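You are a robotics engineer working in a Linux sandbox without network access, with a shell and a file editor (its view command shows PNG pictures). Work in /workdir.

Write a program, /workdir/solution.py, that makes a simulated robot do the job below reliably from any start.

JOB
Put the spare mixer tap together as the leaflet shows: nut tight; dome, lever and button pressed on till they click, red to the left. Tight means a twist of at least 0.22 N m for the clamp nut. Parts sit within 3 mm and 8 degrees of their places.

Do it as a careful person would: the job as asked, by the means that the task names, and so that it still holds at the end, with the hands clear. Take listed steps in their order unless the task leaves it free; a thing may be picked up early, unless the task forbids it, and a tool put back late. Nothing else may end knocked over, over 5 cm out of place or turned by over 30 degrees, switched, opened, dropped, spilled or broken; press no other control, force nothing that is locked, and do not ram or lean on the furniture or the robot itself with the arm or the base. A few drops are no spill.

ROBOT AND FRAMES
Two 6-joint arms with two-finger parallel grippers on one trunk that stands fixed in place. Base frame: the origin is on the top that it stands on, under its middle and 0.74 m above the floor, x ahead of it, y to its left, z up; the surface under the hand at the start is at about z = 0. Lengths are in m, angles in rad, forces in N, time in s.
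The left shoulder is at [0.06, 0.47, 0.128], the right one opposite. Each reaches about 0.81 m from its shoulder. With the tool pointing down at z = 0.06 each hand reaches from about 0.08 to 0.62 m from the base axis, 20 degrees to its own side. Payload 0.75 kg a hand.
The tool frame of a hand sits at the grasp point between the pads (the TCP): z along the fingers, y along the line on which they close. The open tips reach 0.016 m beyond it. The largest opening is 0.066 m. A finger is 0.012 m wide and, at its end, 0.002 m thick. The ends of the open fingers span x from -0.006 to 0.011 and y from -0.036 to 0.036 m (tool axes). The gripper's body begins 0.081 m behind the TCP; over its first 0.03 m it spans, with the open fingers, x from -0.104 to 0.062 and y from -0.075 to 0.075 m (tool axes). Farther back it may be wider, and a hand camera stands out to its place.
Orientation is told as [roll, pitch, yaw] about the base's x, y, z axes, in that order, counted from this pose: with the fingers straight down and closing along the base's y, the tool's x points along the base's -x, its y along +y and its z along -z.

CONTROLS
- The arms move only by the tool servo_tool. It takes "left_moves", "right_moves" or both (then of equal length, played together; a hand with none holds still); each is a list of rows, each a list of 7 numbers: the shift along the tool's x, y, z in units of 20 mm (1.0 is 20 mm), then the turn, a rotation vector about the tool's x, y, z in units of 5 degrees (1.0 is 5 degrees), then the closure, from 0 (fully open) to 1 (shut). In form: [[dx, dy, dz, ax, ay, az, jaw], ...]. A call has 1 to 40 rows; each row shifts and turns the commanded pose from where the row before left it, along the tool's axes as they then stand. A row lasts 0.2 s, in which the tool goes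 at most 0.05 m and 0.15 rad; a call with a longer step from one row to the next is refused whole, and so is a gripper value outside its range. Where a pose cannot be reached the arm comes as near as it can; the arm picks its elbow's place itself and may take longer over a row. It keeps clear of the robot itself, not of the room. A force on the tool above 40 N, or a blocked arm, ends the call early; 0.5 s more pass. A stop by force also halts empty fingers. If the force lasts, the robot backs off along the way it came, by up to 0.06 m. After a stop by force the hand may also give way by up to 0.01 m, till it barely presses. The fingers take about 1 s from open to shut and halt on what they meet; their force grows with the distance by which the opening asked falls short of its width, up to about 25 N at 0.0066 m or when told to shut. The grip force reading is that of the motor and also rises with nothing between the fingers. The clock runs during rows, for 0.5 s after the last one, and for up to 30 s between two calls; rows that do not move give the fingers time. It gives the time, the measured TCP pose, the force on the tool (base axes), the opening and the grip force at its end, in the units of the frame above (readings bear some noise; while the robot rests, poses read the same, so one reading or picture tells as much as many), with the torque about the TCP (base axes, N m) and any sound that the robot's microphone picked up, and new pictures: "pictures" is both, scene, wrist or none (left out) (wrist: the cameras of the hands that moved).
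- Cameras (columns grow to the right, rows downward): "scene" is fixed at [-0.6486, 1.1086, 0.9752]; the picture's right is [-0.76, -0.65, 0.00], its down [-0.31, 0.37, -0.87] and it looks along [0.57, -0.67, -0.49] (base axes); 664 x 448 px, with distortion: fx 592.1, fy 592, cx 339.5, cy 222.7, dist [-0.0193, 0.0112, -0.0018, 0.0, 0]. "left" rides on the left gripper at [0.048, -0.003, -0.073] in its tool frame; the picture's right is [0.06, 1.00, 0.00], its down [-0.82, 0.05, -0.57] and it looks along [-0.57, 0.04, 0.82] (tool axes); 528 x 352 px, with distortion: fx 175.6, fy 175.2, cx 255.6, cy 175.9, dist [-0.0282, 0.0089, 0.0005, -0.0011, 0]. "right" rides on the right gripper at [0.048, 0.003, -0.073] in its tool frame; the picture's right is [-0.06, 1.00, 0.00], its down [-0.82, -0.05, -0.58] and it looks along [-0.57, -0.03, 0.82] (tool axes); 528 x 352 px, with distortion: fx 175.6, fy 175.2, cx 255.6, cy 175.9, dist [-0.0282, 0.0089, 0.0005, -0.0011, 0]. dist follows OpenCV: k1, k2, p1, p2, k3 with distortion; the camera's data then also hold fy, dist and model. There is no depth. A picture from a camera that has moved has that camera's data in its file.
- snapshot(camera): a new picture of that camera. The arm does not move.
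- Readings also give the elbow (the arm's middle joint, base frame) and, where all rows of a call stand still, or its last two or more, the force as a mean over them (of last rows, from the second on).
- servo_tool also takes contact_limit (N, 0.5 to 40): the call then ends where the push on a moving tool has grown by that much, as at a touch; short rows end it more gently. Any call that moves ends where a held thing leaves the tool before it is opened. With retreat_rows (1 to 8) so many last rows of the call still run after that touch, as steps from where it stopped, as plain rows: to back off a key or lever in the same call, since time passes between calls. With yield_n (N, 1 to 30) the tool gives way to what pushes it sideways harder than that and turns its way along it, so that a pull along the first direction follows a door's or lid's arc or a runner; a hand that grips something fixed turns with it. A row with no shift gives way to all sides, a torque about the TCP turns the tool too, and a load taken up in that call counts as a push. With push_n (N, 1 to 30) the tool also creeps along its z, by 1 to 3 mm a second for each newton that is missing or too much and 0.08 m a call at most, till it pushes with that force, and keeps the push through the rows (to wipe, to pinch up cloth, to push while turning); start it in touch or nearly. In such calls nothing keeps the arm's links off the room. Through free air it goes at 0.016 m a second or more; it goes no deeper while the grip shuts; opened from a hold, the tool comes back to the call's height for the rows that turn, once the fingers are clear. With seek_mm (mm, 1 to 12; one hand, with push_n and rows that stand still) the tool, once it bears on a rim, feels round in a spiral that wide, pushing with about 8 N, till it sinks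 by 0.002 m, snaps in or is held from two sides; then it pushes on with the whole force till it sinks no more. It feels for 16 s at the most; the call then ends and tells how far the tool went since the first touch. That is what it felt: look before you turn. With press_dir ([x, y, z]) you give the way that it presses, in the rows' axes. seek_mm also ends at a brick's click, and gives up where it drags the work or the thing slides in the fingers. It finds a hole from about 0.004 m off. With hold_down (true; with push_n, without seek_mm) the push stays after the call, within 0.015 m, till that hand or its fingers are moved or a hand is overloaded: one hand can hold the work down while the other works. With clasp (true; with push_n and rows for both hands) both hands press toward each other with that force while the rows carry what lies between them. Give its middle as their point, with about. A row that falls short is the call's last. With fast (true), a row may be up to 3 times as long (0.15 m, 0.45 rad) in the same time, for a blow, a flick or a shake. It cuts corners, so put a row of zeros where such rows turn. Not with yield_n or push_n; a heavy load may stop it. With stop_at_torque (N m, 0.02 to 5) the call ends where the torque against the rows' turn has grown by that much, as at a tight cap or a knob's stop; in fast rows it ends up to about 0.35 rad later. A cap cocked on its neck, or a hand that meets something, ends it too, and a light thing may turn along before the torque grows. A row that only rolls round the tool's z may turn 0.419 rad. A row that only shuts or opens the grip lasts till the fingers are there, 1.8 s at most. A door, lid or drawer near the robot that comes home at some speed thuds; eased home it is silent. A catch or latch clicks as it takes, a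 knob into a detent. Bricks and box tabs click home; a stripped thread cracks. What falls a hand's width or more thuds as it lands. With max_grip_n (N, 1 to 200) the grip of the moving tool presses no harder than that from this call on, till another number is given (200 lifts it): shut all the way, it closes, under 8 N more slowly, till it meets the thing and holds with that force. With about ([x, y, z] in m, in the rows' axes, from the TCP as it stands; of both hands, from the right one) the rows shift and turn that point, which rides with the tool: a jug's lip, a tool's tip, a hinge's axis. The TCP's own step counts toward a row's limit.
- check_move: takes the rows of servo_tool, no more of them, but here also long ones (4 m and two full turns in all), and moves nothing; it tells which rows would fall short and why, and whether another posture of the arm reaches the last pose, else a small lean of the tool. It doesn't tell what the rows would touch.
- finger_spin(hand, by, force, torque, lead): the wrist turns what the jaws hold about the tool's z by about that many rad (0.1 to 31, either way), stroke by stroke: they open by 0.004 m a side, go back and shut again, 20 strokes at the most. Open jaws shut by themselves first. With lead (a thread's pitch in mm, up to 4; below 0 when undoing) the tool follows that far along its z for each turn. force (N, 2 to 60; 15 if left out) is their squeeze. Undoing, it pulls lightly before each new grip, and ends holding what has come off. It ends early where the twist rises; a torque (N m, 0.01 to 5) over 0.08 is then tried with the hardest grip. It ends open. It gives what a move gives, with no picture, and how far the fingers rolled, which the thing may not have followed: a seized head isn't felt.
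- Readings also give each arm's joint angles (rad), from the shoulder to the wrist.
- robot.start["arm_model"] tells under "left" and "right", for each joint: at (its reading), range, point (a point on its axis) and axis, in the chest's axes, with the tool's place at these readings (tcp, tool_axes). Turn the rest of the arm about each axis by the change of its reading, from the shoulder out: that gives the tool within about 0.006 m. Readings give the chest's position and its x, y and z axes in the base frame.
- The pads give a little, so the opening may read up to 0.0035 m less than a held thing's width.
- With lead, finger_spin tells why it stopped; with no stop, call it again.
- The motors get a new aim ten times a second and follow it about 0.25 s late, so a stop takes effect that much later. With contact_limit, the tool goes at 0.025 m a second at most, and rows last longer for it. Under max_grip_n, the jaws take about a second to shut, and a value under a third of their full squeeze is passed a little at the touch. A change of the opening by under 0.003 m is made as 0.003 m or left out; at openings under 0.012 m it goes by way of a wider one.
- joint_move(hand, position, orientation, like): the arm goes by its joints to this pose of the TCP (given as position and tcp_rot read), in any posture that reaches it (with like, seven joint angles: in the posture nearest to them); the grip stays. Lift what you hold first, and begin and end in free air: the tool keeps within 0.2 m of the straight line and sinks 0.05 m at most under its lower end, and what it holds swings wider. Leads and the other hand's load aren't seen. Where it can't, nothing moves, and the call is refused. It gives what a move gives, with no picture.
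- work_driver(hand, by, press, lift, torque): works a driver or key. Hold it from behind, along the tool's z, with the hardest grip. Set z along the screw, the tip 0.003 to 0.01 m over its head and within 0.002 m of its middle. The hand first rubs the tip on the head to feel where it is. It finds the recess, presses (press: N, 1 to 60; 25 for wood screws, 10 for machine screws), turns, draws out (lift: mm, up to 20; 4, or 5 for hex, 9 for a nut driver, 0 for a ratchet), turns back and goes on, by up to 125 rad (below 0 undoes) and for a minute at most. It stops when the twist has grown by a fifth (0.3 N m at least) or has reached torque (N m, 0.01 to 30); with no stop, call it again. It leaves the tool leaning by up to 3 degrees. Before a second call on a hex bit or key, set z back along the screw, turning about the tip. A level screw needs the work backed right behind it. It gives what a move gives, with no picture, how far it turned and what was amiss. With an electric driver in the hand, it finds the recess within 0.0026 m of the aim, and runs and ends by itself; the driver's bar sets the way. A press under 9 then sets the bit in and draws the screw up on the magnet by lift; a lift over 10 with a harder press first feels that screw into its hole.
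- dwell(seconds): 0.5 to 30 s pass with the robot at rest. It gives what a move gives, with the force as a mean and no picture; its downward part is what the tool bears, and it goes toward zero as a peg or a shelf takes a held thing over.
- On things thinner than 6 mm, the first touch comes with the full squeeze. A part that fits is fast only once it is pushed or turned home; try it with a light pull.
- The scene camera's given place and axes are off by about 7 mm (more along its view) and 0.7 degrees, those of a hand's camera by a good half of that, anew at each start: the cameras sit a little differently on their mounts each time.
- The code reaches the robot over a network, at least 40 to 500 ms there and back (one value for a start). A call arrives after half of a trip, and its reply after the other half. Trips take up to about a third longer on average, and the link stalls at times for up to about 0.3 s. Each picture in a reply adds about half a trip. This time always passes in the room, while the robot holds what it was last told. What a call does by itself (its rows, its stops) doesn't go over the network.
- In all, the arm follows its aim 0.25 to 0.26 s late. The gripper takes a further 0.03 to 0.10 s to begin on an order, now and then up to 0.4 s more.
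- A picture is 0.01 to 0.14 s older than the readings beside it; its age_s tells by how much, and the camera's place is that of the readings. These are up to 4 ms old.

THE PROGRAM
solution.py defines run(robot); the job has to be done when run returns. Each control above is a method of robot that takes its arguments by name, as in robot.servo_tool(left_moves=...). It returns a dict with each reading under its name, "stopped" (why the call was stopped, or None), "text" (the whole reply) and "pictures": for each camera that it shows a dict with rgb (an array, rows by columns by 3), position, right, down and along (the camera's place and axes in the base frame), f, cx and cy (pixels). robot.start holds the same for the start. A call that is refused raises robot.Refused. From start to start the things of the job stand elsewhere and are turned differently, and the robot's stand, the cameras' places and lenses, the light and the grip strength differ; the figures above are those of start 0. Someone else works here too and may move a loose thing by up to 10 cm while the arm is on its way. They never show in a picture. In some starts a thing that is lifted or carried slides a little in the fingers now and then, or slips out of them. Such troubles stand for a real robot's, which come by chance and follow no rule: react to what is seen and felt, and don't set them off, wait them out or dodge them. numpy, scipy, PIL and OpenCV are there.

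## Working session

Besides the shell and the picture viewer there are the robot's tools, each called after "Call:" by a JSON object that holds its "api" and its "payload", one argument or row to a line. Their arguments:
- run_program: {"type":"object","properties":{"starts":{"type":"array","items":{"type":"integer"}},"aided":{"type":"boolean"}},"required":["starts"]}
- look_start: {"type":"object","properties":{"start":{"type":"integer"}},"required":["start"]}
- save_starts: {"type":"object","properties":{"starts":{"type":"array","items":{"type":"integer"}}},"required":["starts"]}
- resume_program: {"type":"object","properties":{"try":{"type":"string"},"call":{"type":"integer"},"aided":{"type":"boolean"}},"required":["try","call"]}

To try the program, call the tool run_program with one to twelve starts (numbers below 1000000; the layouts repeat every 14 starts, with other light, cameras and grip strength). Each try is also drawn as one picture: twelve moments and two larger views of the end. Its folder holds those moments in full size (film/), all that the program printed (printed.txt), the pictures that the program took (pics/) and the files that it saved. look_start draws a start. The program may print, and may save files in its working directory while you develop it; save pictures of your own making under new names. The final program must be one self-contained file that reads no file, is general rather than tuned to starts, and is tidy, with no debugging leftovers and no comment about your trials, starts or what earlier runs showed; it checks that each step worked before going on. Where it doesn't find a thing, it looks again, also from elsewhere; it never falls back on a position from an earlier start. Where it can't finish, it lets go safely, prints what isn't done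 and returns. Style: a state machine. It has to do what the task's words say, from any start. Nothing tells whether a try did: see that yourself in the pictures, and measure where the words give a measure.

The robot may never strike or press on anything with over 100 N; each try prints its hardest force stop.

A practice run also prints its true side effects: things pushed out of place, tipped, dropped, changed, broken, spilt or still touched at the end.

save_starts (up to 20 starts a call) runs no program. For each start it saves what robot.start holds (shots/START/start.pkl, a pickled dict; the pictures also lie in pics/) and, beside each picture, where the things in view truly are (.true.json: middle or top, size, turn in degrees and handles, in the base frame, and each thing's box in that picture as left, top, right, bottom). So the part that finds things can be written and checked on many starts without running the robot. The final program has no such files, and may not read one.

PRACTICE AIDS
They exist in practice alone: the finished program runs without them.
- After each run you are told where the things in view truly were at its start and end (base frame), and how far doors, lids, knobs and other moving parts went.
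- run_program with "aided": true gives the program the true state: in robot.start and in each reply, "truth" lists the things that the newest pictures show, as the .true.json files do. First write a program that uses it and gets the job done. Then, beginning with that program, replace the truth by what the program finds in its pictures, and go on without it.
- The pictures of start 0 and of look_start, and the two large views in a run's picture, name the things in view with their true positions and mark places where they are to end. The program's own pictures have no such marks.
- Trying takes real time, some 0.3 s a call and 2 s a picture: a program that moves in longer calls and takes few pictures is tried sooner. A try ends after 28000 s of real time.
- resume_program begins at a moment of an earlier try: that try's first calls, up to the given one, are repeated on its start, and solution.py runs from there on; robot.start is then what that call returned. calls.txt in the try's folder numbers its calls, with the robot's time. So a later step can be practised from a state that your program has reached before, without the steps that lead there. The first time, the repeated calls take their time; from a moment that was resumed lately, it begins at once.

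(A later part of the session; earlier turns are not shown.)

```bash
cd /workdir && cat src/a_geom.py src/b_shapes.py src/c_shot.py
```

```text
"""Puts the spare mixer tap together.

The hand cameras follow the outlines of the parts.  One Kalman filter holds where the parts are and how far
each arm truly is from its readings, and all moves are planned in these true places.  A state machine takes
part after part through: find, pick, line up, put on, fasten, check.

Lengths are in mm and angles in rad; poses are 4 x 4 matrices.  In a part's own frame z is up, the origin
is the middle of its foot, and the front of the tap lies toward -y.
"""
from dataclasses import dataclass, field, replace
from enum import Enum, auto
from functools import cached_property

import cv2
import numpy as np
from scipy.spatial.transform import Rotation


# ---------------------------------------------------------------- geometry

UP = np.array([0.0, 0.0, 1.0])
FINGERS_DOWN = np.diag([-1.0, 1.0, -1.0])
TIPS = np.array([4.0, 0.0, 17.0])       # the point between the fingertips, in the tool's frame


def rotation(vector):
    return cv2.Rodrigues(np.array(vector, float))[0]


def rotation_vector(matrix):
    return Rotation.from_matrix(matrix).as_rotvec()


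def pose(position=(0, 0, 0), axes=np.eye(3)):
    result = np.eye(4)
    result[:3, :3], result[:3, 3] = axes, position
    return result


def turned(yaw):
    return pose(axes=rotation(UP * yaw))


def raised(frame, height):
    return pose(UP * height) @ frame


def nudge(step):
    """The pose of a small shift and turn, given as six numbers."""
    return pose(step[:3], rotation(step[3:]))


def difference(goal, frame):
    """The shift and turn, in base axes, that lead from a frame to a goal."""
    return np.r_[goal[:3, 3] - frame[:3, 3], rotation_vector(goal[:3, :3] @ frame[:3, :3].T)]


def inverse(frame):
    return pose(-frame[:3, :3].T @ frame[:3, 3], frame[:3, :3].T)


def placed(frame, points):
    return np.asarray(points, float) @ frame[:3, :3].T + frame[:3, 3]


def twist_map(frame):
    """Maps a nudge of a frame to a twist about the base's origin."""
    result = np.zeros((6, 6))
    result[:3, :3] = result[3:, 3:] = frame[:3, :3]
    result[:3, 3:] = np.cross(frame[:3, 3], frame[:3, :3].T).T
    return result


def yaw_of(frame):
    return np.arctan2(frame[1, 0] - frame[0, 1], frame[0, 0] + frame[1, 1])


def tilt_of(frame):
    return np.arccos(np.clip(frame[2, 2], -1, 1))


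def wrap(angle):
    return (angle + np.pi) % (2 * np.pi) - np.pi


def heading(yaw):
    return np.array([np.cos(yaw), np.sin(yaw), 0.0])


def unit(vectors):
    return vectors / (np.linalg.norm(vectors, axis=-1, keepdims=True) + 1e-12)


def tool_axes(yaw, lean):
    """Fingers down, leaning their tips toward the heading yaw and closing across it."""
    return rotation(UP * yaw) @ rotation([0, -lean, 0]) @ FINGERS_DOWN


def tool_yaw(tool):
    return np.arctan2(-tool[0, 1], tool[1, 1])


def tips_at(point, axes):
    return pose(point - axes @ TIPS, axes)


# ---------------------------------------------------------------- shapes

@dataclass
class Edge:
    """Points on an edge or on a stroke of paint.  Seen from outside, the material lies to the left of the tangents."""
    points: np.ndarray
    tangents: np.ndarray
    look: str
    facing: np.ndarray = None       # if given, a point counts only where this vector is toward the eye

    def moved(self, frame):
        turn = frame[:3, :3].T
        return Edge(placed(frame, self.points), self.tangents @ turn, self.look,
                    None if self.facing is None else self.facing @ turn)

    @property
    def round(self):
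        radii = np.hypot(*self.points[:, :2].T)
        return np.ptp(radii) < 3 and np.hypot(*self.points[:, :2].mean(0)) < 0.3 * radii.mean()


@dataclass
class Tube:
    """A solid round its frame's z.  It hides what is behind it; with a look, its flanks are edges."""
    inner: float
    outer: float
    bottom: float
    top: float
    look: str = None
    frame: np.ndarray = field(default_factory=pose)

    def moved(self, frame):
        return replace(self, frame=frame @ self.frame)

    @property
    def round(self):
        return np.hypot(*self.frame[:2, 3]) < 3

    def flanks(self, eye):
        eye = placed(inverse(self.frame), eye)
        distance = np.hypot(eye[0], eye[1])
        if self.look is None or distance < self.outer + 2:
            return []
        toward, half = np.arctan2(eye[1], eye[0]), np.arccos(self.outer / distance)
        edges = []
        for side in (-1, 1):
            foot = self.outer * heading(toward + side * half)
            ends = placed(self.frame, [foot + UP * self.bottom, foot + UP * self.top][::side])
            edges.append(line(*ends, self.look))
        return edges

    def hides(self, points, eye, margin):
        back = inverse(self.frame)
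        points = placed(back, points)
        rays = placed(back, eye) - points + 1e-9
        a = (self.bottom - margin - points[:, 2]) / rays[:, 2]
        b = (self.top + margin - points[:, 2]) / rays[:, 2]
        enter, leave = np.maximum(np.minimum(a, b), 0), np.minimum(np.maximum(a, b), 1)
        nearest = np.clip(-(points[:, :2] * rays[:, :2]).sum(1) / (rays[:, :2] ** 2).sum(1), enter, leave)
        radii = [np.linalg.norm(points[:, :2] + t[:, None] * rays[:, :2], axis=1) for t in (nearest, enter, leave)]
        return (leave > enter) & (radii[0] < self.outer + margin) & (np.maximum(*radii[1:]) > self.inner - margin)


@dataclass
class Shape:
    edges: list
    tubes: list
    paints: list

    def __add__(self, other):
        return Shape(self.edges + other.edges, self.tubes + other.tubes, self.paints + other.paints)

    def moved(self, frame):
        return Shape(*([item.moved(frame) for item in items] for items in (self.edges, self.tubes, self.paints)))

    def core(self):
        """What looks the same however the shape is turned."""
        return Shape(*([item for item in items if item.round] for items in (self.edges, self.tubes, self.paints)))

    def visible(self, edges, eye):
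        """Points, tangents, looks and edge numbers of what an eye in the shape's frame can see of some edges."""
        points = np.vstack([edge.points for edge in edges])
        number = np.repeat(np.arange(len(edges)), [len(edge.points) for edge in edges])
        seen = np.concatenate([np.ones(len(edge.points), bool) if edge.facing is None
                               else (edge.facing * (eye - edge.points)).sum(1) > 0 for edge in edges])
        for tube in self.tubes:
            seen &= ~tube.hides(points, eye, -0.3)
        looks = np.array([edge.look for edge in edges])[number]
        return points[seen], np.vstack([edge.tangents for edge in edges])[seen], looks[seen], number[seen]

    def outline(self, eye):
        return self.visible(self.edges + [edge for tube in self.tubes for edge in tube.flanks(eye)], eye)


def circle(radius, z, look, side=0, gap=0.0):
    """A negative radius makes a hole's edge.  side 1 keeps the near half and -1 the far half; gap leaves the front out."""
    count = int(np.clip(1.7 * abs(radius), 20, 44))
    angles = (np.arange(count) + 0.5) * 2 * np.pi / count
    angles = angles[np.abs(wrap(angles + np.pi / 2)) > gap]
    outward = np.c_[np.cos(angles), np.sin(angles), 0 * angles]
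    return Edge(abs(radius) * outward + UP * z, np.sign(radius) * np.cross(UP, outward), look,
                side * outward if side else None)


def line(start, end, look, facing=None):
    start, end = np.array(start, float), np.array(end, float)
    count = int(np.clip(np.linalg.norm(end - start) / 3, 3, 22))
    share = (np.arange(count)[:, None] + 1) / (count + 1)
    return Edge(start + share * (end - start), np.tile(unit(end - start), (count, 1)), look,
                None if facing is None else np.tile(facing, (count, 1)))


def polyline(corners, look, facing=None):
    return [line(start, end, look, facing) for start, end in zip(corners, corners[1:])]


def rectangle(half_x, half_y, z, look, side=0, corner=0.0):
    edges = []
    for quarter in range(4):
        outward, along = heading(quarter * np.pi / 2), heading((quarter + 1) * np.pi / 2)
        out, half = (half_y, half_x - corner) if quarter % 2 else (half_x, half_y - corner)
        middle = out * outward + UP * z
        edges.append(line(middle - half * along, middle + half * along, look, side * outward if side else None))
    return edges


def bar(radius, start, end, look=None):
    """A round bar that lies in the plane x = 0."""
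    along = unit(np.subtract(end, start))
    axes = np.column_stack([[1, 0, 0], np.cross(along, [1, 0, 0]), along])
    return Tube(0, radius, 0, np.linalg.norm(np.subtract(end, start)), look, pose(start, axes))


def tray(paint):
    return Shape(rectangle(99.2, 139.2, 11, "hue", -1, 15) + rectangle(96.9, 136.9, 1.5, "hue", 1, 15), [],
                 [circle(90, TRAY_FLOOR, paint), circle(20, TRAY_FLOOR, paint),
                  *rectangle(91, 131, TRAY_FLOOR, paint), *rectangle(108, 148, 5, "not " + paint)])


TRAY_FLOOR, BOARD_TOP, BODY_TOP = 4.0, 30.0, 108.0

BODY = Shape([circle(20.8, 106.3, "any", -1, gap=0.25), circle(-18.05, BODY_TOP, "any", gap=0.25),
              circle(20.7, 31.2, "any"), circle(20.6, 55.5, "line"), circle(20.6, 83.6, "line"),
              line([3.5, -20.5, 88], [3.5, -20.5, 106], "any"), line([-3.5, -20.5, 88], [-3.5, -20.5, 106], "any"),
              *rectangle(89.7, 69.7, BOARD_TOP, "any")],
             [Tube(18.05, 20.7, BOARD_TOP, 106.5, "any")],
             [circle(20.7, 45, "brass", 1), circle(20.7, 70, "brass", 1), circle(20.7, 95, "brass", 1),
              line([-32, -57, BOARD_TOP], [32, -57, BOARD_TOP], "ink")])
SEAL = Shape([circle(27.6, 4, "dark", -1), circle(27.6, 0, "dark", 1), circle(-21.2, 4, "dark", 1), circle(-21.2, 0, "dark", -1)],
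             [Tube(21.2, 27.5, 0, 4)], [circle(24.4, 4, "black"), circle(14, 4, "green wood")])
PLINTH = Shape([circle(27.6, 10, "any"), circle(-21.4, 10, "any")], [Tube(21.5, 27.5, 0, 10)],
               [circle(24.5, 10, "chrome"), circle(10, 0, "yellow brass wood")])
RING = Shape([circle(26.4, 5, "light", -1), circle(26.4, 0, "any", 1), circle(-21.55, 5, "light"), circle(-21.55, 0, "any", -1)],
             [Tube(21.65, 26.3, 0, 5)], [circle(23.8, 5, "white"), circle(14, 5, "green wood")])
SPOUT = Shape([circle(26.4, 40, "any"), circle(-21.1, 40, "any"), circle(26.4, 0, "any", 1),
               circle(11.1, 54, "any").moved(pose((0, -139.5, 0)))],
              [Tube(21.1, 26.4, 0, 40, "any"), bar(7.4, (0, -32, 22.4), (0, -126, 45.7), "any"),
               Tube(0, 11, 22, 54, frame=pose((0, -139.5, 0)))],
              [circle(23.8, 40, "chrome"), circle(38, 0, "not grey white"), line((0, -40, 32), (0, -124, 53), "chrome")])
CARTRIDGE = Shape([circle(17.4, 37, "blue"), circle(17.2, 1, "blue", 1), circle(12, 50, "light"),
                   circle(-12, 37, "blue", 1), *rectangle(4.4, 4.4, 64, "light"),
                   *polyline([(-2.8, -19.5, 36), (-2.8, -19.5, 17), (2.8, -19.5, 17), (2.8, -19.5, 36)], "light", (0, -1, 0))],
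                  [Tube(0, 17.2, 0, 37, "blue"), Tube(0, 12, 37, 50), Tube(0, 4.4, 50, 64)],
                  [circle(14.7, 37, "blue"), circle(17.2, 9, "blue", 1), circle(8.5, 50, "grey white"),
                   line((0, -19.5, 18), (0, -19.5, 35), "grey white", (0, -1, 0))])
NUT = Shape([circle(24.1, 16, "any", -1), circle(-12.4, 16, "any"), circle(27.2, 0, "any", 1)],
            [Tube(12.5, 24, 0, 16), Tube(12.5, 27, 0, 3)], [circle(16, 16, "brass glare yellow"), circle(22, 16, "brass glare yellow"), circle(33, 0, "yellow green wood")])
DOME = Shape([circle(-12.5, 22, "any"), circle(28.2, 14, "any")], [Tube(12.7, 28, 0, 14), Tube(12.7, 18, 14, 21)],
             [circle(16, 21.5, "chrome"), circle(23, 18.5, "chrome"), circle(36, 0, "not grey white")])
LEVER = Shape([circle(7.1, 27.5, "light"), circle(21.4, 18.3, "any", gap=0.5), circle(18, 23, "any"),
               *polyline([(-7.7, -25, 18.5), (-7.7, -86, 26.8), (7.7, -86, 26.8), (7.7, -25, 18.5)], "any")],
              [Tube(0, 21.4, 0, 18.3), Tube(0, 18, 18.3, 23), Tube(0, 7, 23, 27.5), bar(6.5, (0, -25, 13.5), (0, -84, 21.5))],
              [circle(3.5, 27.5, "white"), circle(13, 23, "chrome"), circle(34, 0, "not grey white"),
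               line((0, -28, 19), (0, -82, 26), "chrome")])
BUTTON = Shape([circle(10.3, 11, "dark"), circle(11.9, 9, "light", -1), circle(12.1, 0, "any", 1),
                line([0, 9, 11], [0, -9, 11], "blue")],
               [Tube(0, 11.9, 0, 9)],
               [circle(6, 11, "red blue"), line((-5, -7, 11), (-5, 7, 11), "red"), line((5, -7, 11), (5, 7, 11), "blue")])
# ---------------------------------------------------------------- pictures

# The edge of a finger as a hand camera sees it: tool axes, with y counted from the pad's face.
FINGER = np.array([(15.23, 17.79, -20.0), (8.03, 0.42, 17.5), (-1.67, -0.12, 16.07), (-22.8, 5.77, -41.92)])
# Colours as log(green / red), log(blue / green) and log(brightness), and how much each of the three varies.
PAINTS = {"green": ((0.16, -0.24, 4.9), (0.09, 0.12, 0.5)), "yellow": ((-0.14, -0.66, 5.2), (0.07, 0.12, 0.4)),
          "wood": ((-0.25, -0.40, 5.1), (0.07, 0.08, 0.4)), "brass": ((-0.42, -0.95, 4.9), (0.16, 0.28, 0.5)),
          "white": ((-0.02, -0.09, 5.35), (0.07, 0.08, 0.2)), "grey": ((-0.10, -0.18, 4.8), (0.08, 0.1, 0.35)),
          "black": ((-0.06, -0.12, 3.8), (0.14, 0.14, 0.35)), "red": ((-0.90, -0.12, 5.1), (0.28, 0.15, 0.5)),
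          "blue": ((0.24, 0.36, 4.9), (0.16, 0.18, 0.6)), "glare": ((-0.04, -0.33, 5.5), (0.06, 0.16, 0.07))}
STEP = 0.5      # pixels between the samples of a profile across an edge


def finger_corners(opening):
    right = FINGER + [0, opening / 2, 0]
    return right, (right * [1, -1, 1])[::-1]


def sample(image, spots):
    spots = spots.astype(np.float32)
    return cv2.remap(image, spots[..., 0], spots[..., 1], cv2.INTER_LINEAR, borderMode=cv2.BORDER_REPLICATE)


class Shot:
    """One picture of a hand camera."""

    def __init__(self, hand, picture):
        self.hand = hand
        self.rgb = picture["rgb"]
        self.focal = np.array([picture["f"], picture["fy"]]) * 0.994
        self.middle = np.array([picture["cx"], picture["cy"]])
        self.distortion = picture["dist"]
        self.image = cv2.GaussianBlur(self.rgb.astype(np.float32), (0, 0), 0.7)
        logs = np.log(self.image + 12)
        self.hue = 150 * (logs - logs.mean(2, keepdims=True))
        self.maps = {}

    def pixels(self, points):
        """Where points, given in the camera's frame, appear."""
        depth = np.maximum(points[..., 2], 1.0)
        x, y = points[..., 0] / depth, points[..., 1] / depth
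        square = np.minimum(x * x + y * y, 6)
        k1, k2, p1, p2, _ = self.distortion
        gain = 1 + k1 * square + k2 * square * square
        bent = np.stack([x * gain + 2 * p1 * x * y + p2 * (square + 2 * x * x),
                         y * gain + 2 * p2 * x * y + p1 * (square + 2 * y * y)], -1)
        return bent * self.focal + self.middle

    def colours(self, frame, points):
        """Red, green and blue at a table of points that are given in some frame."""
        return np.moveaxis(sample(self.image, self.pixels(placed(inverse(self.hand.camera()) @ frame, points))), -1, 0)

    @cached_property
    def free(self):
        """Mask of the pixels that show neither the fingers nor the picture's border."""
        mask = np.ones(self.rgb.shape[:2], np.uint8)
        for corners in finger_corners(self.hand.opening):
            a, b, c, d = self.pixels(placed(inverse(self.hand.mount()), corners))
            wedge = [b, c, c + 600 * unit(d - c), b + 600 * unit(a - b)]
            cv2.fillConvexPoly(mask, np.round(wedge).astype(np.int32), 0)
        return cv2.erode(mask, np.ones((7, 7), np.uint8), borderValue=0)

    def shows(self, spots):
        index = np.clip(np.round(spots), 0, np.array(self.free.shape[::-1]) - 1).astype(int)
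        return self.free[index[..., 1], index[..., 0]] > 0

    @cached_property
    def grain(self):
        """The doubled direction of the edge at each pixel, as a vector that is shorter than 1 for a faint one."""
        logs = np.log(self.image + 12)
        dx, dy = (cv2.Sobel(logs, -1, *order, scale=1 / 8) for order in ((1, 0), (0, 1)))
        xx, xy, yy = (dx * dx).sum(2), (dx * dy).sum(2), (dy * dy).sum(2)
        return cv2.GaussianBlur(np.dstack([yy - xx, -2 * xy]) * (self.free / (xx + yy + 0.04 ** 2))[..., None], (0, 0), 0.6)

    @cached_property
    def chances(self):
        """For each paint, the chance that a pixel shows it."""
        logs = np.log(self.rgb.astype(np.float32) + 8)
        colour = np.dstack([np.diff(cv2.GaussianBlur(logs, (0, 0), 0.5)), logs.max(2)])
        odds = {paint: (1 + (((colour - mean) / spread) ** 2).sum(2) / 6) ** -4.5 / np.prod(spread)
                for paint, (mean, spread) in PAINTS.items()}
        total = sum(odds.values())
        chances = {paint: np.float32(odd / total) for paint, odd in odds.items()}
        chances["chrome"] = chances["grey"] + 0.7 * (chances["white"] + chances["black"])
        light = logs.mean(2)
        strokes = cv2.morphologyEx(cv2.GaussianBlur(light, (0, 0), 0.5), cv2.MORPH_BLACKHAT, np.ones((7, 7)))
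        chances["ink"] = np.minimum(cv2.dilate(strokes, np.ones((5, 5))) / 0.35, 1)
        return chances

    def evidence(self, look):
        """From -1 to 1, how well each pixel agrees with a look such as "red blue" or "not green"."""
        if look not in self.maps:
            agrees = 2 * sum(self.chances[word] for word in look.split() if word != "not") - 1
            self.maps[look] = self.free * (-agrees if look.startswith("not") else agrees)
        return self.maps[look]

    def profiles(self, spots, inward, looks, reach):
        """How strong an edge of the wanted look is, from -reach to reach pixels across each spot."""
        offsets = np.arange(-reach - 2, reach + 2 + STEP / 2, STEP)
        across = spots[:, None] + offsets[:, None] * inward[:, None]
        along = inward[:, None, ::-1] * [1, -1]
        colour, hue = (sum(sample(image, across + k * along) for k in (-1, 0, 1)) / 3
                       for image in (self.image, self.hue))
        rise, hue_rise = ((values[:, 6:-2] - values[:, 2:-6]) / 2 for values in (colour, hue))
        size, light = np.linalg.norm(rise, axis=2), colour.sum(2) / 1.7
        agrees = {"any": True, "light": rise[..., 1:].sum(2) > 0, "dark": rise.sum(2) < 0,
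                  "blue": hue_rise[..., 2] > hue_rise[..., 0]}
        strength = {look: size * sign for look, sign in agrees.items()}
        strength["hue"] = np.linalg.norm(hue_rise, axis=2)
        strength["line"] = np.maximum(np.minimum(light[:, :-8], light[:, 8:]) - light[:, 4:-4], 0)
        return np.array([strength[look][row] for row, look in enumerate(looks)])


def nearest_peaks(profiles, expected, width):
    """Offset and strength of the edge that each profile has near the expected offset."""
    before, here, after = profiles[:, :-2], profiles[:, 1:-1], profiles[:, 2:]
    offsets = (np.arange(here.shape[1]) - (here.shape[1] - 1) / 2) * STEP
    offsets = offsets + STEP * np.clip(0.5 * (after - before) / (2 * here - before - after + 1e-6), -1, 1)
    here = here * ((here >= before) & (here > after))
    best = (np.sqrt(here) * np.exp(-0.5 * ((offsets - expected[:, None]) / width) ** 2)).argmax(1)
    rows = np.arange(len(profiles))
    return offsets[rows, best], here[rows, best]


def best_guess(profiles, jacobian, covariance):
    """The likely step that brings most points of an outline onto edges, by a random search that narrows."""
    random = np.random.default_rng(0)
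    values, vectors = np.linalg.eigh(covariance)
    root = vectors * np.sqrt(np.maximum(values, 0))
    motion = (jacobian @ root / STEP).astype(np.float32)
    crest = profiles / (profiles + 8)
    crest = (crest - cv2.GaussianBlur(crest, (25, 1), 6)).astype(np.float32)
    values, vectors = np.linalg.eigh(motion.T @ motion / len(motion))
    guesses = 1.3 * random.normal(size=(2400, 6))
    rows = np.arange(len(profiles))
    for blur in (3.0, 2.0, 1.2, 0.8):
        table = cv2.GaussianBlur(crest, (13, 1), blur)
        columns = np.clip(guesses @ motion.T + table.shape[1] / 2, 0, table.shape[1] - 1).astype(int)
        score = table[rows, columns].sum(1) - 0.12 * (guesses ** 2).sum(1)
        best = guesses[np.argsort(-score)[:40]]
        spread = vectors * np.minimum(0.6 * blur / np.sqrt(np.maximum(values, 1e-9)), 0.15 * blur)
        guesses = np.vstack([best, np.repeat(best, 30, 0) + random.normal(size=(1200, 6)) @ spread.T])
    return root @ best[0]
```

```bash
cd /workdir && cat src/d_belief.py src/f_track.py src/g_search.py; cat build.sh res.sh sm.sh lg.sh; cat dev.py x5.py sub.py b2.py
```

```text
# ---------------------------------------------------------------- what is believed

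class Belief:
    """Mean and covariance of all errors: those of the arms and of the things' places."""

    SIZE = 84

    def __init__(self):
        self.mean, self.cov, self.used = np.zeros(self.SIZE), np.zeros((self.SIZE, self.SIZE)), 0

    def add(self, sigmas):
        slot = slice(self.used, self.used + len(sigmas))
        self.used = slot.stop
        self.reset(slot, sigmas)
        return slot

    def save(self):
        return self.mean.copy(), self.cov.copy()

    def restore(self, saved):
        self.mean, self.cov = saved[0].copy(), saved[1].copy()

    def reset(self, slot, sigmas):
        self.mean[slot] = self.cov[slot] = self.cov[:, slot] = 0
        self.loosen(slot, sigmas)

    def loosen(self, slot, sigmas):
        self.cov[slot, slot] += np.diag(np.square(sigmas))

    def fade(self, slot, keep, sigmas):
        self.mean[slot] *= keep
        self.cov[slot] *= keep
        self.cov[:, slot] *= keep
        self.loosen(slot, np.sqrt(1 - keep ** 2) * np.array(sigmas))

    def gain(self, jacobian, information):
        spread = self.cov @ jacobian.T
        return spread @ np.linalg.inv(np.eye(len(jacobian)) + information @ jacobian @ spread)

    def narrow(self, jacobian, information):
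        self.cov -= self.gain(jacobian, information) @ information @ jacobian @ self.cov
        self.cov = (self.cov + self.cov.T) / 2

    def measure(self, jacobian, surprise, sigmas):
        information = np.diag(1 / np.square(sigmas))
        self.mean += self.gain(jacobian, information) @ information @ surprise
        self.narrow(jacobian, information)


def doubt(across, height=None, tilt=0.0, yaw=0.0):
    """Standard deviations of a pose."""
    return np.array([across, across, across if height is None else height, tilt, tilt, yaw])


class Thing:
    """Something with a shape that lies on the table, or rides on a hand or on another thing."""

    def __init__(self, belief, name, shape, score):
        self.belief, self.name, self.shape = belief, name, shape
        self.score = score      # the least match that counts as a sighting
        self.slot = belief.add(np.zeros(6))
        self.parent = self.base = None

    @property
    def known(self):
        return self.base is not None

    def put(self, base, sigmas, parent=None):
        self.base, self.parent = base, parent
        self.belief.reset(self.slot, sigmas)

    def forget(self):
        self.put(None, np.zeros(6))

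    def loosen(self, sigmas):
        self.belief.loosen(self.slot, sigmas)

    def local(self):
        return self.base @ nudge(self.belief.mean[self.slot])

    def pose(self):
        return self.parent.pose() @ self.local() if self.parent else self.local()

    def jacobian(self):
        result = self.parent.jacobian() if self.parent else np.zeros((6, Belief.SIZE))
        result[:, self.slot] += twist_map(self.pose())
        return result

    def seen_from(self, shot):
        """As jacobian, but for a nudge of the thing against the camera of a picture."""
        return np.linalg.solve(twist_map(self.pose()), self.jacobian() - shot.hand.camera_jacobian())

    def hand_over(self, parent, sigmas):
        """Lets the thing ride on another parent from where it is now."""
        frame, jacobian = self.pose(), self.jacobian()
        if parent:
            jacobian = jacobian - parent.jacobian()
        change = np.eye(Belief.SIZE)
        change[self.slot] = np.linalg.solve(twist_map(frame), jacobian)
        self.belief.cov = change @ self.belief.cov @ change.T
        self.belief.mean[self.slot] = 0
        self.base, self.parent = inverse(parent.pose()) @ frame if parent else frame, parent
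        self.loosen(sigmas)


# ---------------------------------------------------------------- following outlines

class Outline:
    """A thing's edges as a picture should show them, and how they move when the thing does."""

    def __init__(self, thing, shot, others):
        camera, frame = shot.hand.camera(), thing.pose()
        to_camera = inverse(camera) @ frame
        points, tangents, looks, number = thing.shape.outline(inverse(to_camera)[:3, 3])
        self.possible = len(points)
        near = placed(to_camera, points)
        spots = shot.pixels(near)
        seen = shot.shows(spots) & (near[:, 2] > 25)
        for other in others:
            if other is not thing and other.known and other.shape.tubes and seen.any():
                to_other = inverse(other.pose())
                inside, eye = placed(to_other @ frame, points), placed(to_other, camera[:3, 3])
                for tube in other.shape.tubes:
                    seen &= ~tube.hides(inside, eye, 0.5 if other.parent is not thing.parent else -0.2)
        self.points, self.spots, self.looks, self.number = points[seen], spots[seen], looks[seen], number[seen]
        self.tangents = tangents[seen]
        slopes = np.stack([shot.pixels(near[seen] + 0.01 * axis) - self.spots for axis in to_camera[:3, :3].T], 1) / 0.01
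        self.inward = unit(np.einsum("nk,nki->ni", self.tangents, slopes))[:, ::-1] * [1, -1]
        pull = np.einsum("nki,ni->nk", slopes, self.inward)
        self.motion = np.c_[pull, np.cross(self.points, pull)]
        self.jacobian = thing.seen_from(shot)


def normal_equations(motion, offsets, weights, number):
    """Least squares in which each edge may lie a little to one side as a whole."""
    information, pull = motion.T @ (motion * weights[:, None]), motion.T @ (weights * offsets)
    for edge in np.unique(number):
        w = weights * (number == edge)
        common, total = motion.T @ w, w.sum() + 1 / 0.25 ** 2
        information -= np.outer(common, common) / total
        pull -= common * (w @ offsets) / total
    return information, pull


def track(thing, shot, others, least):
    """Fits a thing's outline to a picture.  Returns the share of it that was found, or None if it is out of view.

    The belief takes the fit over only if that share is at least the given one."""
    belief = thing.belief
    prior = belief.mean.copy()
    for turn, width in enumerate((1.8, 1.3, 1.0)):
        outline = Outline(thing, shot, others)
        if len(outline.spots) < 14:
            belief.mean = prior
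            return None
        motion, jacobian = outline.motion, outline.jacobian
        covariance = jacobian @ belief.cov @ jacobian.T
        spread = np.sqrt(np.maximum(((motion @ covariance) * motion).sum(1), 0)).max() if turn == 0 else 0
        profiles = shot.profiles(outline.spots, outline.inward, outline.looks, int(min(3 * spread + 4, 45)))
        step = best_guess(profiles, motion, covariance) if spread > 0.7 else np.zeros(6)
        offsets, strength = nearest_peaks(profiles, motion @ step, width)
        drift = jacobian @ (prior - belief.mean)
        for _ in range(3):
            found = strength ** 2 / (strength ** 2 + 5.0 ** 2) / (1 + ((offsets - motion @ step) / (0.55 * width)) ** 2) ** 2
            information, pull = normal_equations(motion, offsets, found / 0.45 ** 2, outline.number)
            change = belief.gain(jacobian, information) @ (pull - information @ drift)
            step = drift + jacobian @ change
        belief.mean = prior + change
    share = np.mean((strength > 3) & (np.abs(offsets - motion @ step) < 0.8))
    if share >= least:
        belief.narrow(jacobian, information)
    else:
        belief.mean = prior
    return share


def follow(thing, shot, others, least, slips):
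    """Tracks a thing where it should be and, if it fits badly, as if it had slipped a little or a lot."""
    belief = thing.belief
    before = belief.save()
    share = track(thing, shot, others, least)
    best = belief.save()
    for slip, enough in zip(slips, (0.8, least + 0.05)):
        if share is None or share >= enough:
            break
        belief.restore(before)
        thing.loosen(slip)
        needed = max(share, least) + 0.1
        loose = track(thing, shot, others, needed) or 0
        if loose >= needed:
            share, best = loose, belief.save()
    belief.restore(best)
    return share


def calibrate(shot):
    """Finds how the camera sits on its hand from the outline of the open fingers."""
    hand, belief = shot.hand, shot.hand.belief
    edges = [line(a, b, "dark") for corners in finger_corners(hand.opening) for a, b in zip(corners, corners[1:])]
    points, tangents = np.vstack([e.points for e in edges]), np.vstack([e.tangents for e in edges])
    shade = np.log(np.minimum(shot.image.max(2), 110) + 10)

    def project():
        to_camera = inverse(hand.mount())
        spots = shot.pixels(placed(to_camera, points))
        slopes = np.stack([shot.pixels(placed(to_camera, points + 0.01 * axis)) - spots for axis in np.eye(3)], 1) / 0.01
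        return spots, slopes, unit(np.einsum("nk,nki->ni", tangents, slopes))[:, ::-1] * [1, -1]

    prior = belief.mean.copy()
    shift = belief.mean[hand.mounting][:3]
    for span in (14, 3):
        spots, slopes, inward = project()
        grid = np.stack(np.meshgrid(*[np.linspace(-span, span, 17)] * 3), -1).reshape(-1, 3)
        moved = spots - np.einsum("gk,nki->gni", grid, slopes)
        contrast = np.clip(sample(shade, moved - 2 * inward) - sample(shade, moved + 2 * inward), 0, 0.7)
        shift += grid[contrast.mean(1).argmax()]
    jacobian = np.eye(Belief.SIZE)[hand.mounting]
    for width in (2.0, 1.2, 1.0):
        spots, slopes, inward = project()
        pull = -np.einsum("nki,ni->nk", slopes, inward)
        motion = np.c_[pull, np.cross(points - hand.mount()[:3, 3], pull)]
        offsets, strength = nearest_peaks(shot.profiles(spots, inward, ["dark"] * len(spots), 4), 0 * spots[:, 0], width)
        weights = (strength > 5) / (1 + (offsets / (0.55 * width)) ** 2) ** 2 / 0.6 ** 2
        information = motion.T @ (motion * weights[:, None])
        surprise = motion.T @ (weights * offsets) - information @ jacobian @ (prior - belief.mean)
        belief.mean = prior + belief.gain(jacobian, information) @ surprise
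    belief.narrow(jacobian, information)




# ---------------------------------------------------------------- searching a picture

def match(shape, shot, frame, shifts):
    """How well a picture shows a shape at a frame, for each of some small shifts of it."""
    back = inverse(shot.hand.camera())
    to_camera = back @ frame
    eye, shifts = inverse(to_camera)[:3, 3], np.float32(shifts @ back[:3, :3].T)[:, None]
    points, _, looks, number = shape.visible(shape.paints, eye)
    spots = shot.pixels(np.float32(placed(to_camera, points)) + shifts)
    paints = [sample(shot.evidence(looks[number == k][0]), spots[:, number == k]).mean(1) for k in np.unique(number)]
    score = 0.5 * sum(paints) / len(shape.paints) + np.zeros(len(shifts))
    if shape.edges:
        points, tangents, _, _ = shape.outline(eye)
        near = placed(to_camera, points)
        along = shot.pixels(placed(to_camera, points + 0.01 * tangents)) - shot.pixels(near)
        angles = 2 * np.arctan2(along[:, 1], along[:, 0])
        grain = sample(shot.grain, shot.pixels(np.float32(near) + shifts))
        score += (grain[..., 0] @ np.cos(angles) + grain[..., 1] @ np.sin(angles)) / max(len(points), 1)
    return score


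def key_turn(shot, frame):
    """The turn that brings a cartridge's key to the light strip on its flank; None if this side shows none."""
    eye = placed(inverse(frame), shot.hand.camera()[:3, 3])
    angles = np.arctan2(eye[1], eye[0]) + np.radians(np.arange(-44, 45, 2))
    key, flank = (np.log(10 + shot.colours(frame, [[radius * heading(angle) + UP * z for z in heights] for angle in angles])[0].mean(1))
                  for radius, heights in ((19.3, range(20, 33, 2)), (17.2, range(4, 12, 2))))
    contrast = np.convolve(key - flank, np.ones(7) / 7, "valid")
    return angles[3 + contrast.argmax()] + np.pi / 2 if contrast.max() > 0.6 else None


def button_turn(shot, frame):
    """The turn that brings a button's halves to the red and the blue in a picture; None if they are not clear."""
    angles = np.linspace(0, 2 * np.pi, 90, endpoint=False)
    red, _, blue = shot.colours(frame, [[radius * heading(angle) + UP * 11 for radius in (5, 6, 7, 8)] for angle in angles])
    toward_blue = np.mean(np.tanh(5 * np.log((blue + 10) / (red + 10)) + 0.5).mean(1) * np.exp(1j * angles))
    return np.angle(toward_blue) if abs(toward_blue) > 0.52 else None


def square(half, count):
    """Level shifts on a grid."""
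    steps = np.linspace(-half, half, count)
    return np.stack(np.meshgrid(steps, steps, [0]), -1).reshape(-1, 3)


def search(shape, shot, floor, middle, radius):
    """The best few scores and poses of a shape that stands upright within a radius of a point.

    floor gives the heights at which it would stand."""
    core, back = shape.core(), inverse(shot.hand.camera())
    step, slack = (2.5, 2.0) if core.edges else (12.5, 50.0)
    cell = square((50 - step) / 2, int(50 / step))
    rings = int(radius / 50 + 0.5)
    places, scores = [], []
    for centre in square(50 * rings, 2 * rings + 1) + middle * [1, 1, 0]:
        near = placed(back, centre + cell)
        if np.hypot(*(centre - middle)[:2]) < radius + 35 and shot.shows(shot.pixels(near)).any() and near[:, 2].min() > 60:
            places.append(centre + cell + UP * floor(centre + cell)[:, None])
            scores.append(match(core, shot, pose(places[-1].mean(0)), places[-1] - places[-1].mean(0)))
    if not places:
        return []
    places, scores, found = np.vstack(places), np.concatenate(scores), []
    yaws = np.arange(0, 2 * np.pi, 0.06) if len(core.edges) < len(shape.edges) else np.zeros(1)
    while len(found) < 3 and scores.max() > (0.3 if core.edges else 0.1):
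        place = places[scores.argmax()]
        scores[np.linalg.norm(places - place, axis=1) < 25 + 2 * slack] = 0
        turns, shifts = yaws, square(slack, 3 if core.edges else 11)
        for _ in range(3):
            table = np.array([match(shape, shot, pose(place) @ turned(yaw), shifts) for yaw in turns])
            best, shift = np.unravel_index(table.argmax(), table.shape)
            place, yaw = place + shifts[shift], turns[best]
            spacing = shifts[1, 1] - shifts[0, 1] + shifts[1, 0] - shifts[0, 0]
            turns, shifts = yaw + np.diff(turns[:2]).sum() * np.linspace(-1, 1, min(len(turns), 5)), square(spacing, 5)
        found.append((table.max(), pose(place) @ turned(yaw)))
    return sorted(found, key=lambda item: -item[0])


def sight(thing, shot, frame, sigmas):
    """Takes a thing to stand at a frame, as near as a search of this picture tells."""
    thing.put(frame, doubt(60, 0, 0, 0.5) + sigmas)
    relative = thing.seen_from(shot)
    ray = unit(placed(inverse(frame), shot.hand.camera()[:3, 3]))
    across = 3.0 if thing.shape.tubes else 8.0
    thing.belief.measure(np.vstack([(np.eye(3) - np.outer(ray, ray)) @ relative[:3], relative[5]]), np.zeros(4),
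                         [across, across, across, 0.06])


#!/bin/bash
# build.sh [extra files]: sol.py = library, solution.py = library + extras
cat /workdir/src/*.py > /workdir/sol.py
cat /workdir/sol.py "$@" > /workdir/solution.py
#!/bin/bash
# res.sh run call "stop expression in job"
printf "RESUME='/workdir/runs/%s/ck_%03d.pkl'\nSTOP=lambda job: %s\n" "$1" "$2" "${3:-False}" > /workdir/r.py
/workdir/build.sh /workdir/dev.py /workdir/x5.py /workdir/r.py
#!/bin/bash
# summary of runs: sm.sh 059
for d in /workdir/runs/$1_start*; do echo "## ${d##*start}: $(grep '== END' $d/log.txt | cut -d' ' -f1,2,5,6) | $(awk '/ == /{n=$1} /^[a-zT]/{print n": "$0}' $d/log.txt | sed 's/stopped in row [0-9]* //; s/; the commanded.*//; s/ where it should be//' | cut -c1-90 | head -${2:-6} | tr '\n' ';')"; done
#!/bin/bash
# lg.sh run from to : compact log
awk -v a=$2 -v b=$3 '{ if ($1+0>0 || $1=="0") n=$1 } n>=a && n<=b' runs/$1/log.txt | sed 's/ | body err.*//; s/ t=[0-9]* */ /; s/step //; s/green:/g/; s/yellow:/y/; s/  */ /g; s/; the commanded.*//; s/ | *$//' | cut -c1-${4:-150}
# ---- dev harness
import pickle,time,os,traceback,builtins
def print(*a,**k):
    with open('log.txt','a') as f: builtins.print(*a,file=f,**k)
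if not os.getcwd().startswith('/workdir/runs'): print=builtins.print
np.set_printoptions(precision=2,suppress=True,linewidth=220)
SH={'tap body':BODY,'base seal':SEAL,'chrome plinth':PLINTH,'bearing ring':RING,'swivel spout':SPOUT,'tap cartridge':CARTRIDGE,'clamp nut':NUT,'chrome dome':DOME,'tap lever':LEVER,'index button':BUTTON,'green tray':tray('green'),'yellow tray':tray('yellow')}
OFF={'swivel spout':62.5,'tap lever':32.5,'tap cartridge':1.5}
def truth_pose(t):
    return pose((t['centre'][0]*1e3,t['centre'][1]*1e3,t['foot_top_z'][0]*1e3))@turned(np.radians(t['yaw']))@pose((0,OFF.get(t['name'],0),0))
def extra(r): return [l for l in r['text'].split('\n') if not l.startswith(('time_s','left_','right_','chest','stops so far'))and 'joints allow' not in l and l.strip()]
class Log:
    def __init__(s,robot):
        s._r=robot; s.start=robot.start; s.Refused=robot.Refused; s.log=[('start',{},s.pack(robot.start),None)]; s.note=None; s.last=robot.start
    def pack(s,r):
        r=dict(r); r['pictures']={c:{**p,'rgb':cv2.imencode('.png',p['rgb'])[1]} for c,p in (r.get('pictures') or {}).items() if c!='scene'}; return r
    def __getattr__(s,n):
        f=getattr(s._r,n)
        def g(**k):
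            r=f(**k); s.log.append((n,k,s.pack(r),s.note))
            if n=='check_move':
                if 'body' in r['text']: print('   >>',len(s.log)-1,'check: body')
                return r
            s.last=r
            if extra(r): print('   >>',len(s.log)-1,n,extra(r))
            return r
        return g
    def save(s): pickle.dump(s.log,open('log.pkl','wb'))
def load_log(run):
    L=pickle.load(open(run+'/log.pkl','rb'))
    for e in L:
        for p in (e[2].get('pictures') or {}).values():
            if p['rgb'].ndim<3: p['rgb']=cv2.imdecode(p['rgb'],1)
    return L
def draw(shot,things,k=2):
    im=cv2.resize(shot.rgb[...,::-1],None,fx=k,fy=k,interpolation=cv2.INTER_CUBIC)
    for t in things:
        if t.known:
            for u in Outline(t,shot,things).spots: cv2.circle(im,(int((u[0]+.5)*k*16),int((u[1]+.5)*k*16)),6*k,(255,0,255),-1,cv2.LINE_AA,4)
    return im
def truth_things(B,truth,sig=.4):
    order=['green tray','yellow tray','tap body']; things=[]
    for t in sorted(truth,key=lambda t:order.index(t['name']) if t['name'] in order else 9):
        if t['name'] in SH and 'yaw' in t:
            th=Thing(B,t['name'],SH[t['name']],0); th.put(truth_pose(t),doubt(sig if t['name'] not in OFF else 1,.1,.001,.006)); things.append(th)
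    return things
DEG=np.array([1,1,1,57.3,57.3,57.3])
class _P(pickle.Pickler):
    def persistent_id(s,o):
        if isinstance(o,Log): return ('robot',)
        if isinstance(o,Enum): return ('enum',type(o).__name__,o.name)
        if isinstance(o,type) and globals().get(o.__name__) is o and o.__module__==Log.__module__: return ('g',o.__name__)
        if isinstance(o,Shape):
            for k,v in globals().items():
                if v is o: return ('g',k)
        if type(o).__name__=='Part':
            return ('part',[i for i,p in enumerate(PARTS) if p is o][0])
class _U(pickle.Unpickler):
    def persistent_load(s,k):
        return s.robot if k[0]=='robot' else globals()[k[1]][k[2]] if k[0]=='enum' else PARTS[k[1]] if k[0]=='part' else globals()[k[1]]
def checkpoint(job,robot,what=''):
    n=len(robot.log)-1+robot.first; _P(open(f'ck_{n:03d}.pkl','wb')).dump(job); print('CHECKPOINT',n,what)
def restore(path,robot):
    u=_U(open(path,'rb')); u.robot=robot; robot.first=int(path.split('_')[-1][:-4]); return u.load()
Log.first=0
# ---- dev tracing
RESUME=None
def trace(job,robot):
    g=globals()
    def p(*a): print(len(robot.log)-1+robot.first,f"t={robot.last.get('time_s',0):.0f}",*a)
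    def truth(t):
        c=[u for u in robot.last.get('truth',[]) if SH.get(u['name']) is (BODY if t is job.tap else t.shape)]
        if not c or not t.known: return ''
        u=min(c,key=lambda u:np.linalg.norm(np.array(u['centre'])*1e3-t.pose()[:3,3]))
        if 'yaw' not in u: return ''
        e=difference(t.pose(),truth_pose(u))*DEG
        return '%s err %s y%.0f true z%.0f tilt%s'%(t.name.split()[-1],e[:3].round(1),e[5],u['foot_top_z'][0]*1e3,u.get('tilt'))
    shares={}
    f0=g['follow']
    def follow(thing,*a):
        q=f0(thing,*a)
        if q is not None: shares[thing.name.split()[0 if 'tray' in thing.name else -1]]=round(float(q),2)
        return q
    g['follow']=follow
    u0=Bench.update
    def update(b,shot):
        shares.clear(); r=u0(b,shot); t=job.piece; rel=''
        if t.known and job.tap.known and np.hypot(*(t.pose()-job.tap.pose())[:2,3])<20:
            e=inverse(job.tap.pose())@t.pose(); rel='ON %s y%.1f t%.1f'%(e[:3,3].round(1),np.degrees(yaw_of(e)),np.degrees(tilt_of(e)))
        p('look',shot.hand.side[0],' '.join(f'{k}:{v}' for k,v in shares.items()),rel,'|',truth(t),'|',truth(job.tap) if rel else '')
        cv2.imwrite(f'o_{len(robot.log)-1+robot.first:03d}.jpg',draw(shot,b.things),[1,80]); return r
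    Bench.update=update
    s0=g['search']
    def search(shape,*a):
        r=s0(shape,*a); p('search',[(round(float(s),2),*map(int,f[:2,3]),int(np.degrees(yaw_of(f)))) for s,f in r]); return r
    g['search']=search
    o0=Bench.spot_on_tap
    def spot_on_tap(b,*a):
        r=o0(b,*a); p('ON TAP?',r,(b.piece.local()[:3,3],round(np.degrees(tilt_of(b.piece.local())))) if b.piece.known else ''); return r
    Bench.spot_on_tap=spot_on_tap
    for name in ('key_turn','button_turn'):
        def wrapped(*a,f=g[name],name=name):
            r=f(*a); p('   ',name,None if r is None else '%.0f'%np.degrees(wrap(r))); return r
        g[name]=wrapped
    m0=Hand.move
    def move(h,*goals,**k):
        r=m0(h,*goals,**k)
        if k.get('onward'):
            e=difference(h.pose(),goals[-1]); o=heading(h.outward(h.pose()[:3,3])); F=np.array(robot.last[h.side+'_force'])
            p('   step z%.1f e[%.1f %.1f %.1f] lead %.1f op %.1f F[%.0f %.0f]'%(job.lowest(h.pose()),e[:3]@o,e[:3]@np.cross(UP,o),e[2],h.lead(),h.opening,F@o,F[2]),'lean %.0f roll %.0f'%(np.degrees(np.arccos(-h.pose()[2,2])),np.degrees(wrap(tool_yaw(h.pose())-h.outward(h.pose()[:3,3])))),np.round(robot.last[h.side+'_ft_torque'][2],2) if 'stop_at_torque' in k else '')
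        return r
    Hand.move=move
    g0=Hand.grip
    def grip(h,*a):
        g0(h,*a); p('grip',a,'->',h.opening)
    Hand.grip=grip
    while job.state is not State.DONE and not (STOP and STOP(job)):
        p('==',job.part.name,job.state.name); _P(open(f'ck_{len(robot.log)-1+robot.first:03d}.pkl','wb')).dump(job)
        job.step()
    p('== END waiting',len(job.waiting))
STOP=None
def run(robot):
    robot=Log(robot)
    try: trace(restore(RESUME,robot) if RESUME else Job(robot),robot)
    except Exception: print(traceback.format_exc()); builtins.print(traceback.format_exc()[-300:])
    finally: robot.save()
def sub(p,*pairs):
    s=open(p).read()
    for a,b in zip(pairs[::2],pairs[1::2]):
        assert s.count(a)==1,(p,a,s.count(a)); s=s.replace(a,b)
    open(p,'w').write(s)
def between(p,a,b,new):
    s=open(p).read(); assert s.count(a)==1,(a,s.count(a)); i=s.index(a); j=s.index(b,i+1) if b else len(s); open(p,'w').write(s[:i]+new+s[j:])
"""re-track the held piece at the looks of SET with the present shapes; errors against truth, relative to the tap"""
import sys,re,glob
from sol import *
exec(open('dev.py').read())
class RR:
    first=0
def cases(runs,name):
    for d in sum([sorted(glob.glob(f'runs/{a}_start*')) for a in runs],[]):
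        lines=open(d+'/log.txt').read().split('\n'); first=int(lines[0].split()[0]); L=None
        for i,l in enumerate(lines):
            m=re.match(r'(\d+) t=\d+ == (.*) SET$',l)
            if m and name in m.group(2):
                looks=[]
                for k in lines[i+1:]:
                    if '==' in k or len(looks)==3: break
                    if ' look ' in k: looks.append(int(k.split()[0]))
                L=L or load_log(d)
                yield d,int(m.group(1)),[L[k-first][2] for k in looks]
def evaluate(C,shape=None,show=None):
    out=[];sh=[]
    for d,ck,replies in C:
        job=restore(f'{d}/ck_{ck:03d}.pkl',RR()); h=job.hand; p=job.piece
        if shape: p.shape=shape
        p.loosen(doubt(2,2,.04,.02)); job.tap.loosen(doubt(1,0,0,.01))
        for r in replies:
            h.read(r); s=Shot(h,r['pictures'][h.side]); job.bench.update(s)
            sv=p.belief.save(); q=track(p,s,job.bench.things,9); p.belief.restore(sv)
            T=[t for t in r['truth'] if 'yaw' in t]; b=[t for t in T if t['name']=='tap body']
            c=[t for t in T if SH.get(t['name']) is job.part.shape]
            if not b or not c: continue
            u=min(c,key=lambda u:np.linalg.norm(np.array(u['centre'])*1e3-p.pose()[:3,3]))
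            tp=truth_pose(u); mid=u['centre'][2]*1e3-job.part.height/2
            e=(p.pose()[:3,3]-tp[:3,3])-(job.tap.pose()[:3,3]-truth_pose(b[0])[:3,3]); e[2]+=tp[2,3]-mid if any(job.part.shape is k for k in (RING,SEAL,PLINTH,NUT,DOME)) else 0
            a=unit(h.camera()[:3,2]*[1,1,0]); n=p.pose()[:3,2]
            out.append((e@a,e@np.cross(UP,a),e[2],57*n@a,u['tilt'])); sh.append(q)
        if show is not None: show.append(draw(s,job.bench.things,3))
    out=np.array(out); return f'n{len(out)} mean{out.mean(0)} sd{out.std(0)} share {np.mean(sh):.2f}'
```

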